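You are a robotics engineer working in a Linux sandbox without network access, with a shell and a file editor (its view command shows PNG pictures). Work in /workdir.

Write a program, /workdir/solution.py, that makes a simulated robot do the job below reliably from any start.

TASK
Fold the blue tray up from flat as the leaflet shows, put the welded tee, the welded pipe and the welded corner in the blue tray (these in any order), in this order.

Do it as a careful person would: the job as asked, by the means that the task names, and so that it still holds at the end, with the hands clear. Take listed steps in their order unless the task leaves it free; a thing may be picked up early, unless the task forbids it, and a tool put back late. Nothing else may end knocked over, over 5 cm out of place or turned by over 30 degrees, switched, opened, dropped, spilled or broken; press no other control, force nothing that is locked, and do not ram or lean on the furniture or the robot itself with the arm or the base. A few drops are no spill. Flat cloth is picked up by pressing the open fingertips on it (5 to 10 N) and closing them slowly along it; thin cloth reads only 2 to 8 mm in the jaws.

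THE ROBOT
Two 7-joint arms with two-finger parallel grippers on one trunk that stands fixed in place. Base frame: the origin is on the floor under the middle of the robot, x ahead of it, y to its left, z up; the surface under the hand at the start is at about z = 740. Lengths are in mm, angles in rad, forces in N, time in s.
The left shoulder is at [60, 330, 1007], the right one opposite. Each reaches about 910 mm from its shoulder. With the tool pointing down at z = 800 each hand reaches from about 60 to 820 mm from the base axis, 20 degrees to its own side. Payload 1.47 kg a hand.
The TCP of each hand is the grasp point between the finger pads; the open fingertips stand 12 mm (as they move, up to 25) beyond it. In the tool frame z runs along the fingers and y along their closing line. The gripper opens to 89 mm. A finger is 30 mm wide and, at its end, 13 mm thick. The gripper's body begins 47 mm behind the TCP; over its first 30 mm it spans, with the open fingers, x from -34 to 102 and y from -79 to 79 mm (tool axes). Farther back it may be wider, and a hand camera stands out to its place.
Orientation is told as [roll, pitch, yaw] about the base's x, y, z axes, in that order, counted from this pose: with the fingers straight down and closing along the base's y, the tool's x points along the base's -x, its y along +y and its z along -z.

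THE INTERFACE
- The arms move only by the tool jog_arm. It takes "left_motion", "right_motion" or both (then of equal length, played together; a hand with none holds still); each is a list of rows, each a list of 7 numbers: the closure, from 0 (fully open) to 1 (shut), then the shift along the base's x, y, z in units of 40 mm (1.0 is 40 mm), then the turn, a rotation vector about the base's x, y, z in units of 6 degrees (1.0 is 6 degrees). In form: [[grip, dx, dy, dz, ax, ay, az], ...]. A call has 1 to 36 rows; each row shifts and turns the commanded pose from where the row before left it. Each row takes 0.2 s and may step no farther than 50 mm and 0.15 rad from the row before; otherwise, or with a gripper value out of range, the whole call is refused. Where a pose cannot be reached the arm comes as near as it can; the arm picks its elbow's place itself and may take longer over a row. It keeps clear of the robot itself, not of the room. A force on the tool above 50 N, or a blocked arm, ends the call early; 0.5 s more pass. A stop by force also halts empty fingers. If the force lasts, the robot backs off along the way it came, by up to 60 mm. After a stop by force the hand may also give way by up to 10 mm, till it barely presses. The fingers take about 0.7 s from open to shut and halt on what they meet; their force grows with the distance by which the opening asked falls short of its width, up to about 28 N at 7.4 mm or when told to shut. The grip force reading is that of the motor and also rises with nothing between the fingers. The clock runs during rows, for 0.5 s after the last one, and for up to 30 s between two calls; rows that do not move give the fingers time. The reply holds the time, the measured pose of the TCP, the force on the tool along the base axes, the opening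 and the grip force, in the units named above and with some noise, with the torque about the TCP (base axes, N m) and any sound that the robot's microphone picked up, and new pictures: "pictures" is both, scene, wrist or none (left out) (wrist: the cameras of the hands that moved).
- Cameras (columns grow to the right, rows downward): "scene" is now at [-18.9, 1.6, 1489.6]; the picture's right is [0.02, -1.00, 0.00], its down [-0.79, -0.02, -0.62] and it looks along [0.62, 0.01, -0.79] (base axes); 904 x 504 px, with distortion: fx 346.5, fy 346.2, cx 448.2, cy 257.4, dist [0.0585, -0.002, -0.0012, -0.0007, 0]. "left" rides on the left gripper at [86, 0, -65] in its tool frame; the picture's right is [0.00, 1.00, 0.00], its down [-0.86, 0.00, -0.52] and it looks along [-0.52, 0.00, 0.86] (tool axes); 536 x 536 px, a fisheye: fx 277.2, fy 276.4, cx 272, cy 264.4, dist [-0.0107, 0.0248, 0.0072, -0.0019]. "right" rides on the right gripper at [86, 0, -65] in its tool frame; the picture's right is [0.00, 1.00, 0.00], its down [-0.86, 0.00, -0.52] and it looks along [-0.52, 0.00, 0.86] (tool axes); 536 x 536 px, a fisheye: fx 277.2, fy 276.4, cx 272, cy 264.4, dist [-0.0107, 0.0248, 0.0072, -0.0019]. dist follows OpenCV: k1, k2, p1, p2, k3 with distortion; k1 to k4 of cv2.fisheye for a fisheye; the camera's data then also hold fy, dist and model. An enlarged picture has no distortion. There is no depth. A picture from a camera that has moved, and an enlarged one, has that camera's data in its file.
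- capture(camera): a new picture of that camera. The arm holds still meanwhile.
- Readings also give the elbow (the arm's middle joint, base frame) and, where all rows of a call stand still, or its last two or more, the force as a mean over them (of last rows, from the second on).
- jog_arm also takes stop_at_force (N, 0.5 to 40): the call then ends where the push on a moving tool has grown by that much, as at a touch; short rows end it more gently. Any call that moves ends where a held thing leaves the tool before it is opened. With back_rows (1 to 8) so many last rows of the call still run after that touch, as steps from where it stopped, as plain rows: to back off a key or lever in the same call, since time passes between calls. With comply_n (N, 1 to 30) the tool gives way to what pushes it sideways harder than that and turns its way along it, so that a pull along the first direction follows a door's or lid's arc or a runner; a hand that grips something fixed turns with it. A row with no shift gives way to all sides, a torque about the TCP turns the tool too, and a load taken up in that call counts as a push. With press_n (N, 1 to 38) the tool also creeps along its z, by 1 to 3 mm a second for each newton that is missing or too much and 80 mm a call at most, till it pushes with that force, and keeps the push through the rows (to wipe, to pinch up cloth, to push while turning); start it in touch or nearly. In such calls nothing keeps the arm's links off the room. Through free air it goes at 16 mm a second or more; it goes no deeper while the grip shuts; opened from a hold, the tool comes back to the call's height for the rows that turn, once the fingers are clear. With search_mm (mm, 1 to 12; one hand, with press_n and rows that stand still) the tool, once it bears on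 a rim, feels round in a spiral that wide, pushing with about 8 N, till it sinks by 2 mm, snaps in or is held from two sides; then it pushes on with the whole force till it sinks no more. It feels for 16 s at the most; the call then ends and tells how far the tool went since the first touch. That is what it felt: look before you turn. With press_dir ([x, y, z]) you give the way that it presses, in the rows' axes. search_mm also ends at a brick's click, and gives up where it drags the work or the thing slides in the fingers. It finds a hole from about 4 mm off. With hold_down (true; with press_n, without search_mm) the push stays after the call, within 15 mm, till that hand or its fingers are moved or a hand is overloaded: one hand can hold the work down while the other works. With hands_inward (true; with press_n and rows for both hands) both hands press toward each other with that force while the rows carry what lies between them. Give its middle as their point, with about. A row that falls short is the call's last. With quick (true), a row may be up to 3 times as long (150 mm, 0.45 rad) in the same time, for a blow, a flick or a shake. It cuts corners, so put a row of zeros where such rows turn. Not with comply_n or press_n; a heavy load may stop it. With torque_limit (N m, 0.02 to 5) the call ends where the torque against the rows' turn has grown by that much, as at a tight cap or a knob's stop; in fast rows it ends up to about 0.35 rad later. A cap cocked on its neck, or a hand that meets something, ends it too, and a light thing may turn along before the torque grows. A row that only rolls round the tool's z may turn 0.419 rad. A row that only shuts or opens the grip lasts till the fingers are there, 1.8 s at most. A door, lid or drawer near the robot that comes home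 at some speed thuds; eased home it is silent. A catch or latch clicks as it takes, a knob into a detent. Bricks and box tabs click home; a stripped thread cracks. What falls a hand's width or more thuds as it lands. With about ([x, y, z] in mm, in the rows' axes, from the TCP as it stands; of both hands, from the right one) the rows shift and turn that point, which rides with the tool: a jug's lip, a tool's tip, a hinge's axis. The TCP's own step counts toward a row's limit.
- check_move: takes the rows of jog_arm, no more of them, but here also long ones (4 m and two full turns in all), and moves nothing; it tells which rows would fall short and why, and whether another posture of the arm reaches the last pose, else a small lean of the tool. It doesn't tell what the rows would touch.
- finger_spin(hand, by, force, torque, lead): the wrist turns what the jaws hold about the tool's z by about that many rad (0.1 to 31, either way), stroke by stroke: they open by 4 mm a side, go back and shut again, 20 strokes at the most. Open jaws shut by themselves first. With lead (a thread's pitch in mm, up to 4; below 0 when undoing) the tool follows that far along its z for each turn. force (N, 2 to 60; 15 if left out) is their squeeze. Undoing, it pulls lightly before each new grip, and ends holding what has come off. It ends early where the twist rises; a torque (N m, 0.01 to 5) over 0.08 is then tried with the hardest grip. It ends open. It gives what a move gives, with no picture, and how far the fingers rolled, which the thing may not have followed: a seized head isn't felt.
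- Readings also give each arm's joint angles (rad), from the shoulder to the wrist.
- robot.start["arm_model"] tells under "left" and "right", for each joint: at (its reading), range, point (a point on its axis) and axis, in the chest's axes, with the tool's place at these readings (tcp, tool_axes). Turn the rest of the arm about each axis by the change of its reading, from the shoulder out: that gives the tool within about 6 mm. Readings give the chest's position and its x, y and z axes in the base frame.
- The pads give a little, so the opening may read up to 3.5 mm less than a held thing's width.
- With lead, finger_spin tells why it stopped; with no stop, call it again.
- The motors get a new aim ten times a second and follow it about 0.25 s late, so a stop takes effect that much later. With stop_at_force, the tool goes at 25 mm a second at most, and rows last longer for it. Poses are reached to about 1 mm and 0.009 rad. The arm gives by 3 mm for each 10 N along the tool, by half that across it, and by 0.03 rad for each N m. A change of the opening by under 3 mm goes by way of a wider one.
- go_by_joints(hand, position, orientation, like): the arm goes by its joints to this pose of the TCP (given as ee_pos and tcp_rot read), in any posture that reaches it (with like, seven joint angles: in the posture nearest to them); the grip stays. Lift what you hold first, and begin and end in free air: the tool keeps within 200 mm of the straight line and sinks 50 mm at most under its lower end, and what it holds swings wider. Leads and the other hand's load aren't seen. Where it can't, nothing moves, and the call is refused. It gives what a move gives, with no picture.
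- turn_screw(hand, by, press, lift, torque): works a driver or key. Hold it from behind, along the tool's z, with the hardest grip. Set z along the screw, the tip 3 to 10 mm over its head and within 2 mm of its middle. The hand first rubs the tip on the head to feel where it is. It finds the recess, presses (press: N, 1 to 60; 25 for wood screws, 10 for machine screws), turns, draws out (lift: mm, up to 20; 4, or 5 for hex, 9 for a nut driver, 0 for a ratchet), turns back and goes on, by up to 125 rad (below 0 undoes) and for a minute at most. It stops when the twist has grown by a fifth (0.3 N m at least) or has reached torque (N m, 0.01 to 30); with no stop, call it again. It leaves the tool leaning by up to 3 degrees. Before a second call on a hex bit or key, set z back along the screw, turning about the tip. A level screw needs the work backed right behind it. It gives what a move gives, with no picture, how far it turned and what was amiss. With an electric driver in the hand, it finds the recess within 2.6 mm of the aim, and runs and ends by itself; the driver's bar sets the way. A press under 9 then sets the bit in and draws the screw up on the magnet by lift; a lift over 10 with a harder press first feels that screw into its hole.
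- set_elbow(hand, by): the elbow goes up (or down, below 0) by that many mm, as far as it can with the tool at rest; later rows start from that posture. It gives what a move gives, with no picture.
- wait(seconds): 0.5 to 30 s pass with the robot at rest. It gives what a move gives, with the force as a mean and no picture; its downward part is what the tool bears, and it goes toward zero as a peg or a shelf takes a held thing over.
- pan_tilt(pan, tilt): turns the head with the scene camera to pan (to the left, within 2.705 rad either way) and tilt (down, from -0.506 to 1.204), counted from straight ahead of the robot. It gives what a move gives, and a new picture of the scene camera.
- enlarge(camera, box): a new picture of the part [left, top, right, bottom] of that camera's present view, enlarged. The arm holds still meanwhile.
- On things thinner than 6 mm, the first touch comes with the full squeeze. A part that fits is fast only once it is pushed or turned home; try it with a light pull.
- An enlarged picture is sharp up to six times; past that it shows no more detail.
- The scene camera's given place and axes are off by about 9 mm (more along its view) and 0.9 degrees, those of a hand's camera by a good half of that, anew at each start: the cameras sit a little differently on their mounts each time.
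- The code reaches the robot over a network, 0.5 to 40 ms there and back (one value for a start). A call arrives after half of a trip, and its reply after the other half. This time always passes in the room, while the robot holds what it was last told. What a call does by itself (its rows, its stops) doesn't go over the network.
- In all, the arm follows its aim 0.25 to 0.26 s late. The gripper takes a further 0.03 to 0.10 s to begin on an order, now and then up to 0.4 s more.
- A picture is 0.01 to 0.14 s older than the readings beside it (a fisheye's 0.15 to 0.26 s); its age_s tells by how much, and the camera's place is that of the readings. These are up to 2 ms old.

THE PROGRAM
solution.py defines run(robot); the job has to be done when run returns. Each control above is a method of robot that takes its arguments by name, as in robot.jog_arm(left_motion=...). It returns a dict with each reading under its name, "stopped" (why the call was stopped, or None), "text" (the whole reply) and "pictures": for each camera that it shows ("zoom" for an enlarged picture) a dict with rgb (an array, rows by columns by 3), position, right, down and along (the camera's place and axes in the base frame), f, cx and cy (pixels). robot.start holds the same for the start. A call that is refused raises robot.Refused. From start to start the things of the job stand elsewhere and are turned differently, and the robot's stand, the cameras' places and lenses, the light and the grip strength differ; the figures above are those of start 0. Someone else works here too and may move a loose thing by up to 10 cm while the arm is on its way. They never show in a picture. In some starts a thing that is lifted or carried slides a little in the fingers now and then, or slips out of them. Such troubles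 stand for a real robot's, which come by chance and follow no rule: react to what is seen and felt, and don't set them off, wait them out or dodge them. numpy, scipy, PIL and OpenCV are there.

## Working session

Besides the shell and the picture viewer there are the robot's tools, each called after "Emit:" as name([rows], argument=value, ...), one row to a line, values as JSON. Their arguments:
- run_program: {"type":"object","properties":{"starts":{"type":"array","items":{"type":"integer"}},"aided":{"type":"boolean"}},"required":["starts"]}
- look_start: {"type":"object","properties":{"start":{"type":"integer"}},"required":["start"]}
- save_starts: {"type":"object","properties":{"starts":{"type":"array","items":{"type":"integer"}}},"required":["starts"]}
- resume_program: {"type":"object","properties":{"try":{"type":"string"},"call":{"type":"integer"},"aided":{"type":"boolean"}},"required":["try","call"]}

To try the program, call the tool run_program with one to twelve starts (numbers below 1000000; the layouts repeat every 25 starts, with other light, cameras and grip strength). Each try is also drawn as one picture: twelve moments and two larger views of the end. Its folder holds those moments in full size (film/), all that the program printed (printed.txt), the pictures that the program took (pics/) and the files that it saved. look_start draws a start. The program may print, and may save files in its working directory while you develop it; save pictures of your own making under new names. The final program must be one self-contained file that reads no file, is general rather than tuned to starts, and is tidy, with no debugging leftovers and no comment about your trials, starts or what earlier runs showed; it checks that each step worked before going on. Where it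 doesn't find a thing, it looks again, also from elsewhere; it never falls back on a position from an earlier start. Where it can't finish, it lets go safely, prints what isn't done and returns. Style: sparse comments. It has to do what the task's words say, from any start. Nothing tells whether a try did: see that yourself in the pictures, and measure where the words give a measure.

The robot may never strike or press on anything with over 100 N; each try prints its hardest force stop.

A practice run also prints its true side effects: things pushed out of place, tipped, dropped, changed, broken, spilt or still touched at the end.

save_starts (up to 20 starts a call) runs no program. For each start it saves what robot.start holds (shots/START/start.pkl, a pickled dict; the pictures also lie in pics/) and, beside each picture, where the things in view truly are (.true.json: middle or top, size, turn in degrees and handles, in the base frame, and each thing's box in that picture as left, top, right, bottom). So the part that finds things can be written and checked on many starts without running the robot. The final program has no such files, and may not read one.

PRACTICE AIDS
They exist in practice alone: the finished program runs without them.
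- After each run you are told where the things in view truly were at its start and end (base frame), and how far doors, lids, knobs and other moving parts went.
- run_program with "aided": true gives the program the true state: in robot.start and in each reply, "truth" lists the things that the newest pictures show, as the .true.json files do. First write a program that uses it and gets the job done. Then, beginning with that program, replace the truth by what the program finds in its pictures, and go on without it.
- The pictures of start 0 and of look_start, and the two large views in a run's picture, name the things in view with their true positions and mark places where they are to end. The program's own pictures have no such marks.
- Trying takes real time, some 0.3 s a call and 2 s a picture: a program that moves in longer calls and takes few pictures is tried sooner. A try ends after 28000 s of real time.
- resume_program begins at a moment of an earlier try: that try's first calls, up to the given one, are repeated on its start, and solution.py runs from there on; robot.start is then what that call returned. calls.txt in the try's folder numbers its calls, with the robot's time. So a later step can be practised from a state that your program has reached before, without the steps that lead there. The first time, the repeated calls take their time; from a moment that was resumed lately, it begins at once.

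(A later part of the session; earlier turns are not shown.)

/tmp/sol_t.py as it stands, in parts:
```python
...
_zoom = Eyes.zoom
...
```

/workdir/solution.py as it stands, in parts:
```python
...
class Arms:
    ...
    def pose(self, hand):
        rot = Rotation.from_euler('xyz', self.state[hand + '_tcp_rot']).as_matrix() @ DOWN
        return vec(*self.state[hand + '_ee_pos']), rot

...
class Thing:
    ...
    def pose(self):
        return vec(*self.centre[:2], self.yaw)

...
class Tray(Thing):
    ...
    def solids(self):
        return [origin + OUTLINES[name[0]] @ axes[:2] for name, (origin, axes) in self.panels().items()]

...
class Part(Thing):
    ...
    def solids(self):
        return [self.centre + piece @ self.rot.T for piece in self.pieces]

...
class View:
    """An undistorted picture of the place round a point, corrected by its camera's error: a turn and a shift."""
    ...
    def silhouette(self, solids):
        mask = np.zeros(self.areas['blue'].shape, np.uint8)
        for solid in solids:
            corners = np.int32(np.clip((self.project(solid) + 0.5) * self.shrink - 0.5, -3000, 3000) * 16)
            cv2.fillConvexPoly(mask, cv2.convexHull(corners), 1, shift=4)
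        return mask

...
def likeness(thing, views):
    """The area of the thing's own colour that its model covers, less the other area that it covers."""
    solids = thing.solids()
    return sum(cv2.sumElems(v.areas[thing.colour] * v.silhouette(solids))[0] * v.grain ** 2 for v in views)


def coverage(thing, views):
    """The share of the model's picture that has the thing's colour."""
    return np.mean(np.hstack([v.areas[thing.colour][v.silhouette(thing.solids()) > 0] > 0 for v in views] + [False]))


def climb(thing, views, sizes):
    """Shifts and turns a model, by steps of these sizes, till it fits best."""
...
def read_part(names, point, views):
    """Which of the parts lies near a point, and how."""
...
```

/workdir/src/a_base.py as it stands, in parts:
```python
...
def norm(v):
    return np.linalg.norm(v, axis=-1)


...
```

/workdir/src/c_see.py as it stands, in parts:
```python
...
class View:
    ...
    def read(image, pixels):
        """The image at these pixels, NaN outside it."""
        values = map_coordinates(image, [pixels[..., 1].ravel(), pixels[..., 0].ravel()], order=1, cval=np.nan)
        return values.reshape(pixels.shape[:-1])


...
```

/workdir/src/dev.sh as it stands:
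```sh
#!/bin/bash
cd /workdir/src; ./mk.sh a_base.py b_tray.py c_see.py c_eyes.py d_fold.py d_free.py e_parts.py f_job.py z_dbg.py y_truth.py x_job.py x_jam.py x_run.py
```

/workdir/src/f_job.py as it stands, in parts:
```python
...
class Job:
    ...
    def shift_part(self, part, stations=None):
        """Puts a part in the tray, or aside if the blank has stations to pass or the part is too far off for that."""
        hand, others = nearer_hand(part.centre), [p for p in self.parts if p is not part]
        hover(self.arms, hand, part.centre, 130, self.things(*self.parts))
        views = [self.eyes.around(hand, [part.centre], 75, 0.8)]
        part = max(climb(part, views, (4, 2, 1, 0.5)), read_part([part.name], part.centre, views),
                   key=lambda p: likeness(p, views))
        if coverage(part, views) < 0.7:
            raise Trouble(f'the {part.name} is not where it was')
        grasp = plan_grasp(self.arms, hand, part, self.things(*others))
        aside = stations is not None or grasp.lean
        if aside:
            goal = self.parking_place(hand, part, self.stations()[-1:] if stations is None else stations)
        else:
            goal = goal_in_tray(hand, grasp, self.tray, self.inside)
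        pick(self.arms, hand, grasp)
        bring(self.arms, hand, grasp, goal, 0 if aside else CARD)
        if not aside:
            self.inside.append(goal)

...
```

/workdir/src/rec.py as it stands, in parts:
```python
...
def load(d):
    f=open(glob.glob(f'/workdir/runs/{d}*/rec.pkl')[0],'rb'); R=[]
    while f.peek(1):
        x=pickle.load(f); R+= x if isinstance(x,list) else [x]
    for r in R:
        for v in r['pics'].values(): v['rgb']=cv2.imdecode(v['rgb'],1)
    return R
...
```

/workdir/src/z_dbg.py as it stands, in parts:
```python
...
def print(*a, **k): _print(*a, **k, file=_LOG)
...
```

```bash
cd /workdir; cat > /tmp/chk.py <<'E'
import json,glob,numpy as np,sys
sys.path.insert(0,'/workdir')
import solution as S
from PIL import Image
def view(f,point):
    d=json.load(open(f.replace('.png','.json'))); p={k:(np.array(v) if isinstance(v,list) else v) for k,v in d.items()}
    p['rgb']=np.array(Image.open(f).convert('RGB'))
    return S.View('right',p,np.zeros(6),point,0.8)
pt=np.array([523.,-476,758])
out=[]
for n in (145,162):
    v=view(f'runs/104_start415/pics/{n}_zoom.png',pt)
    part=S.read_part(['corner'],pt,[v])
    print(n,part.roll,part.pose().round(1),round(S.coverage(part,[v]),2),round(S.likeness(part,[v])))
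    sil=v.silhouette(part.solids()); a=v.areas['steel']>0
    print(' share of nearby steel explained', round((a&(sil>0)).sum()/a.sum(),2), 'not wood', )
    out.append(np.dstack([sil*255,a*255,sil*0]).astype(np.uint8))
    for r in (None,0,225):
        b=max((S.climb(S.Part('corner',r,*pt[:2],y),[v],(4,2,1)) for y in range(0,360,45)),key=lambda p:S.likeness(p,[v]))
        print('   ',r,b.pose().round(1),round(S.coverage(b,[v]),2),round(S.likeness(b,[v])))
Image.fromarray(out[0]).resize((600,600)).save('/tmp/o.png')
E
python /tmp/chk.py
```

```text
145 None [ 527.  -476.   -52.4] 0.51 66
 share of nearby steel explained 0.96 not wood
    None [ 527.  -476.   -52.4] 0.51 66
    0 [ 527.  -474.    31.9] 0.38 -328
    225 [ 530.  -483.   121.9] 0.29 -705
162 None [ 527.  -476.   -51.9] 0.49 41
 share of nearby steel explained 0.95 not wood
    None [ 527.  -476.   -52.4] 0.49 42
    0 [ 527.  -474.    30.7] 0.36 -346
    225 [ 530.  -483.   123.6] 0.28 -717
```

View /tmp/o.png

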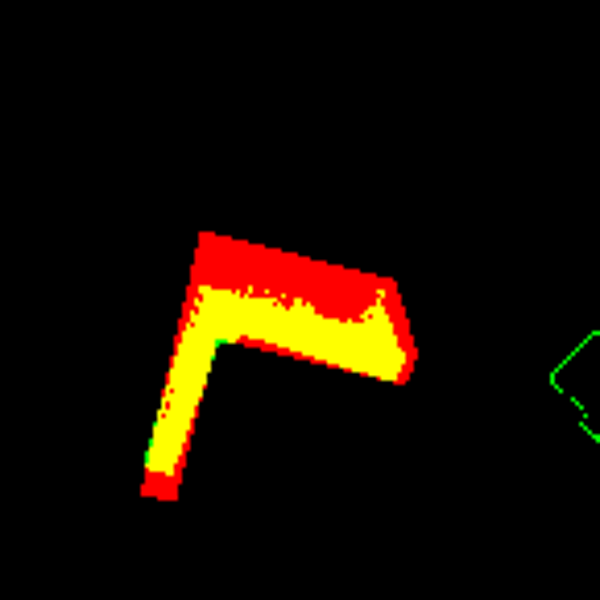

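```bash
cd /workdir/src; python - <<'E'
s=open('e_parts.py').read(); t=open('f_job.py').read()
old="""        part = max(climb(part, views, (4, 2, 1, 0.5)), read_part([part.name], part.centre, views),
                   key=lambda p: likeness(p, views))
        if coverage(part, views) < 0.7:
"""
new="""        first, part = part, max(climb(part, views, (4, 2, 1, 0.5)), read_part([part.name], part.centre, views),
                                key=lambda p: likeness(p, views))
        # Steel may take on the table's colour, so less grey is asked for where both looks agree.
        agreed = part.roll == first.roll and norm(part.centre - first.centre) < 15
        if coverage(part, views) < (0.4 if agreed else 0.7):
"""
assert t.count(old)==1
open('f_job.py','w').write(t.replace(old,new))
E
./mk.sh a_base.py b_tray.py c_see.py c_eyes.py d_fold.py d_free.py e_parts.py f_job.py; cd ..; diff dev/sol_104.py solution.py; python -c "import solution"
```

```text
1482,1484c1482,1486
<         part = max(climb(part, views, (4, 2, 1, 0.5)), read_part([part.name], part.centre, views),
<                    key=lambda p: likeness(p, views))
<         if coverage(part, views) < 0.7:
---
>         first, part = part, max(climb(part, views, (4, 2, 1, 0.5)), read_part([part.name], part.centre, views),
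>                                 key=lambda p: likeness(p, views))
>         # Steel may take on the table's colour, so less grey is asked for where both looks agree.
>         agreed = part.roll == first.roll and norm(part.centre - first.centre) < 15
>         if coverage(part, views) < (0.4 if agreed else 0.7):
```

Emit:
run_program(starts=[415], aided=false)

```text
start 415: the program ran to its end; ended at 1018 s after 520 calls; force stops 0; side effects: none; picture: runs/105_start415/film.png
truly, at the start (base frame, mm): blue tray middle [590.0, -187.0, 741.0], turned 102.0 degrees; welded tee middle [384.0, 48.0, 758.0], turned -132.0 degrees; blue tray inside top [586.0, -188.0, 743.0], turned 102.0 degrees; welded pipe middle [408.0, -351.0, 760.0], turned 26.0 degrees; welded corner middle [523.0, -476.0, 758.0], turned -57.0 degrees; blue tray right back ear middle [468.0, -75.0, 741.0], turned to 0.0 degrees (shut 90.0, open 0.0); blue tray right wall top middle [554.0, -16.0, 741.0], turned to 0.0 degrees (shut 90.0, open 0.0); blue tray right outer wall middle [561.0, -50.0, 741.0], turned to 0.0 degrees (shut 90.0, open 0.0); blue tray right inner wall middle [547.0, 18.0, 741.0], turned to 0.0 degrees (shut 90.0, open 0.0); blue tray back wall middle [494.0, -207.0, 741.0], turned to 0.0 degrees (shut 90.0, open 0.0); blue tray left back ear middle [523.0, -339.0, 741.0], turned to 0.0 degrees (shut 90.0, open 0.0); blue tray right front ear middle [657.0, -35.0, 741.0], turned to 0.0 degrees (shut 90.0, open 0.0); blue tray left inner wall middle [633.0, -392.0, 741.0], turned to 0.0 degrees (shut 90.0, open 0.0); blue tray left wall top middle [626.0, -358.0, 741.0], turned to 0.0 degrees (shut 90.0, open 0.0); blue tray left outer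 wall middle [619.0, -324.0, 741.0], turned to 0.0 degrees (shut 90.0, open 0.0); blue tray front wall middle [686.0, -167.0, 741.0], turned to 0.0 degrees (shut 90.0, open 0.0)
truly, at the end (base frame, mm): blue tray middle [490.0, 41.0, 741.0], turned 90.0 degrees; welded tee middle [491.0, 98.0, 761.0], turned -89.0 degrees; blue tray inside top [486.0, 41.0, 743.0], turned 90.0 degrees; welded pipe middle [492.0, 40.0, 763.0], turned 125.0 degrees; welded corner middle [493.0, -13.0, 761.0], turned -89.0 degrees; blue tray right wall top middle [489.0, 146.0, 805.0], turned to 82.0 degrees (shut 90.0, open 0.0); blue tray right back ear middle [450.0, 145.0, 774.0], turned to 89.6 degrees (shut 90.0, open 0.0); blue tray right outer wall middle [489.0, 149.0, 773.0], turned to 89.6 degrees (shut 90.0, open 0.0); blue tray right inner wall middle [489.0, 142.0, 774.0], turned to 97.3 degrees (shut 90.0, open 0.0); blue tray right front ear middle [526.0, 146.0, 773.0], turned to 89.6 degrees (shut 90.0, open 0.0); blue tray left wall top middle [490.0, -65.0, 805.0], turned to 84.1 degrees (shut 90.0, open 0.0)
truly, parts that move: blue tray right back ear turns from 90 (shut) to 0 (open) degrees: 0 at the start, -1.4 to 152.4 on the way, 89.6 at the end; blue tray right wall top turns from 90 (shut) to 0 (open) degrees: 0 at the start, -0.3 to 85.9 on the way, 82 at the end; blue tray right outer wall turns from 90 (shut) to 0 (open) degrees: 0 at the start, -0.1 to 90.5 on the way, 89.6 at the end; blue tray right inner wall turns from 90 (shut) to 0 (open) degrees: 0 at the start, 0 to 135.2 on the way, 97.3 at the end; blue tray back wall turns from 90 (shut) to 0 (open) degrees: 0 at the start, 0 to 135.4 on the way, 86.1 at the end; blue tray left back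 ear turns from 90 (shut) to 0 (open) degrees: 0 at the start, -1.4 to 154.7 on the way, 89.6 at the end; blue tray right front ear turns from 90 (shut) to 0 (open) degrees: 0 at the start, -6.7 to 154.5 on the way, 89.6 at the end; blue tray left inner wall turns from 90 (shut) to 0 (open) degrees: 0 at the start, 0 to 139.5 on the way, 95.2 at the end
```

```bash
cd /workdir; cp solution.py dev/sol_105.py; python - <<'E'
from PIL import Image, ImageDraw
import glob
ds=['104_start417','104_start425','104_start414','104_start416','104_start420','104_start423','104_start424','105_start415']
W=Image.new('RGB',(1600,800))
for i,d in enumerate(ds):
    f=sorted(glob.glob(f'runs/{d}/pics/*_zoom.png'))[-1]
    im=Image.open(f).convert('RGB'); im.thumbnail((400,400)); ImageDraw.Draw(im).text((4,4),d,fill=(255,0,0)); W.paste(im,(i%4*400,i//4*400))
W.save('/tmp/ends.png')
W=Image.new('RGB',(1600,560))
for i,d in enumerate(ds):
    im=Image.open(f'runs/{d}/film.png').convert('RGB').crop((0,560,640,1000)).resize((400,275)); ImageDraw.Draw(im).text((4,4),d,fill=(255,0,0)); W.paste(im,(i%4*400,i//4*280))
W.save('/tmp/ends2.png')
E
grep -n "#" solution.py | cut -c1-170 | head -40
```

```text
251:# The blank, in its own axes: x across the tray, y along it. Sides (x) and ends (y) are told by their sign.
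362:# Each part is a prism: its length, the convex pieces of its profile, and the rolls in which it can lie (None: on end).
1233:        # Open fingers fold inward under this load; shut ones prop each other.
1358:# Half sizes of the rectangles round the blank that have to be free of parts while it is slid and while it is folded.
1361:# Freeing the blank is given up after so many pushes without gain, or so many seconds.
1484:        # Steel may take on the table's colour, so less grey is asked for where both looks agree.
```

View /tmp/ends.png

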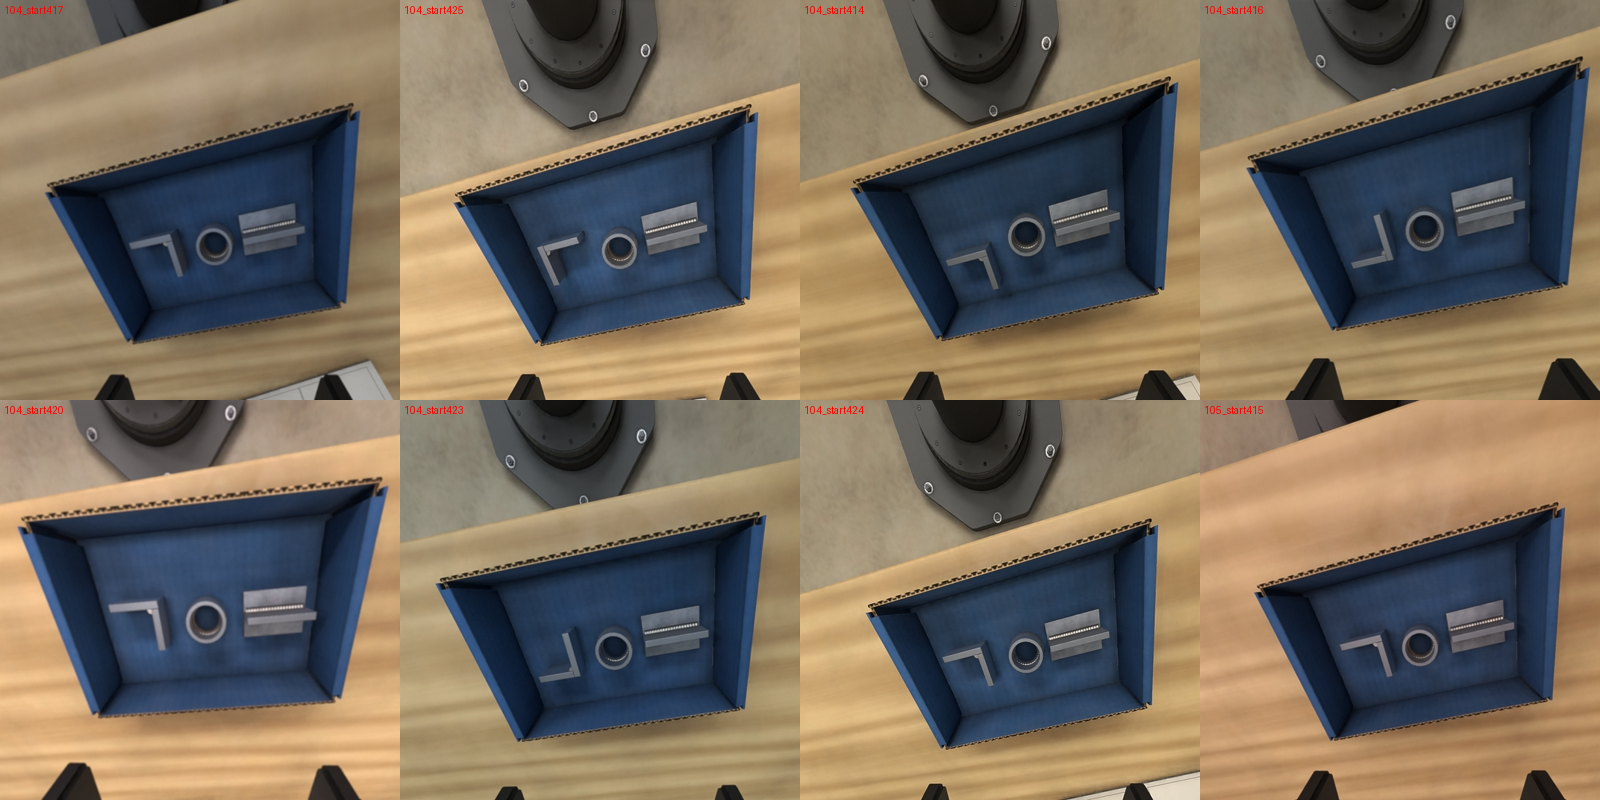

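View /tmp/ends2.png

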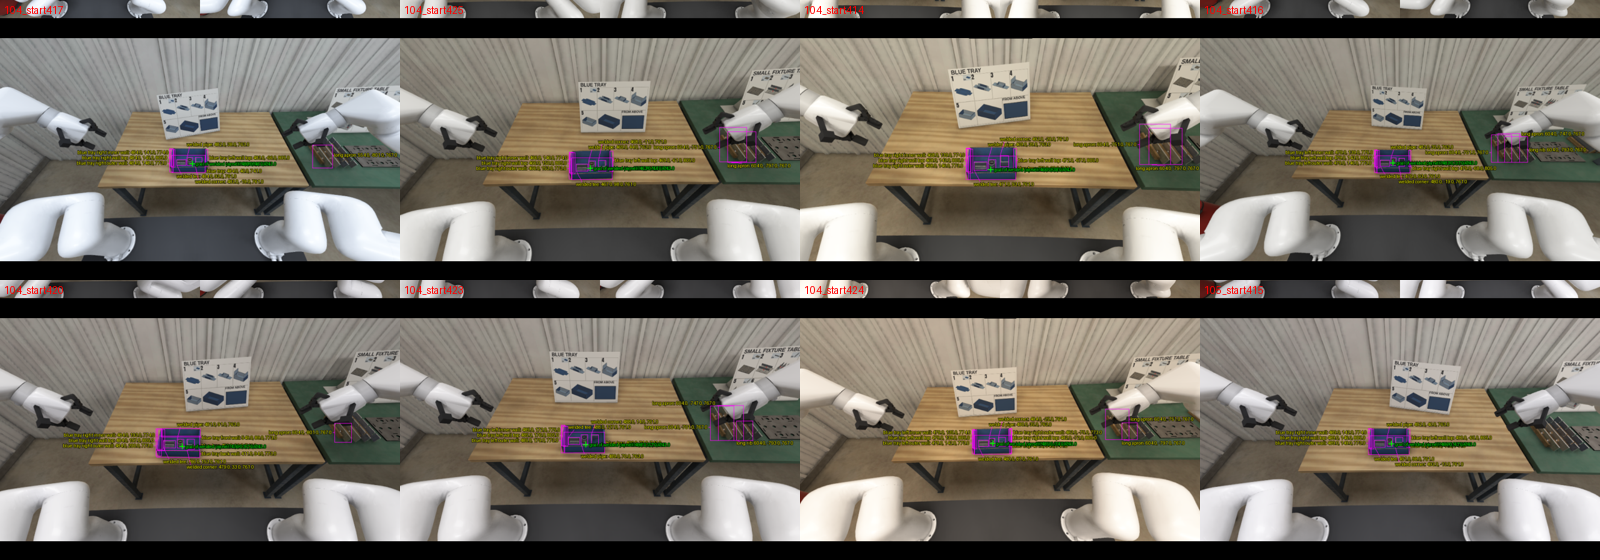

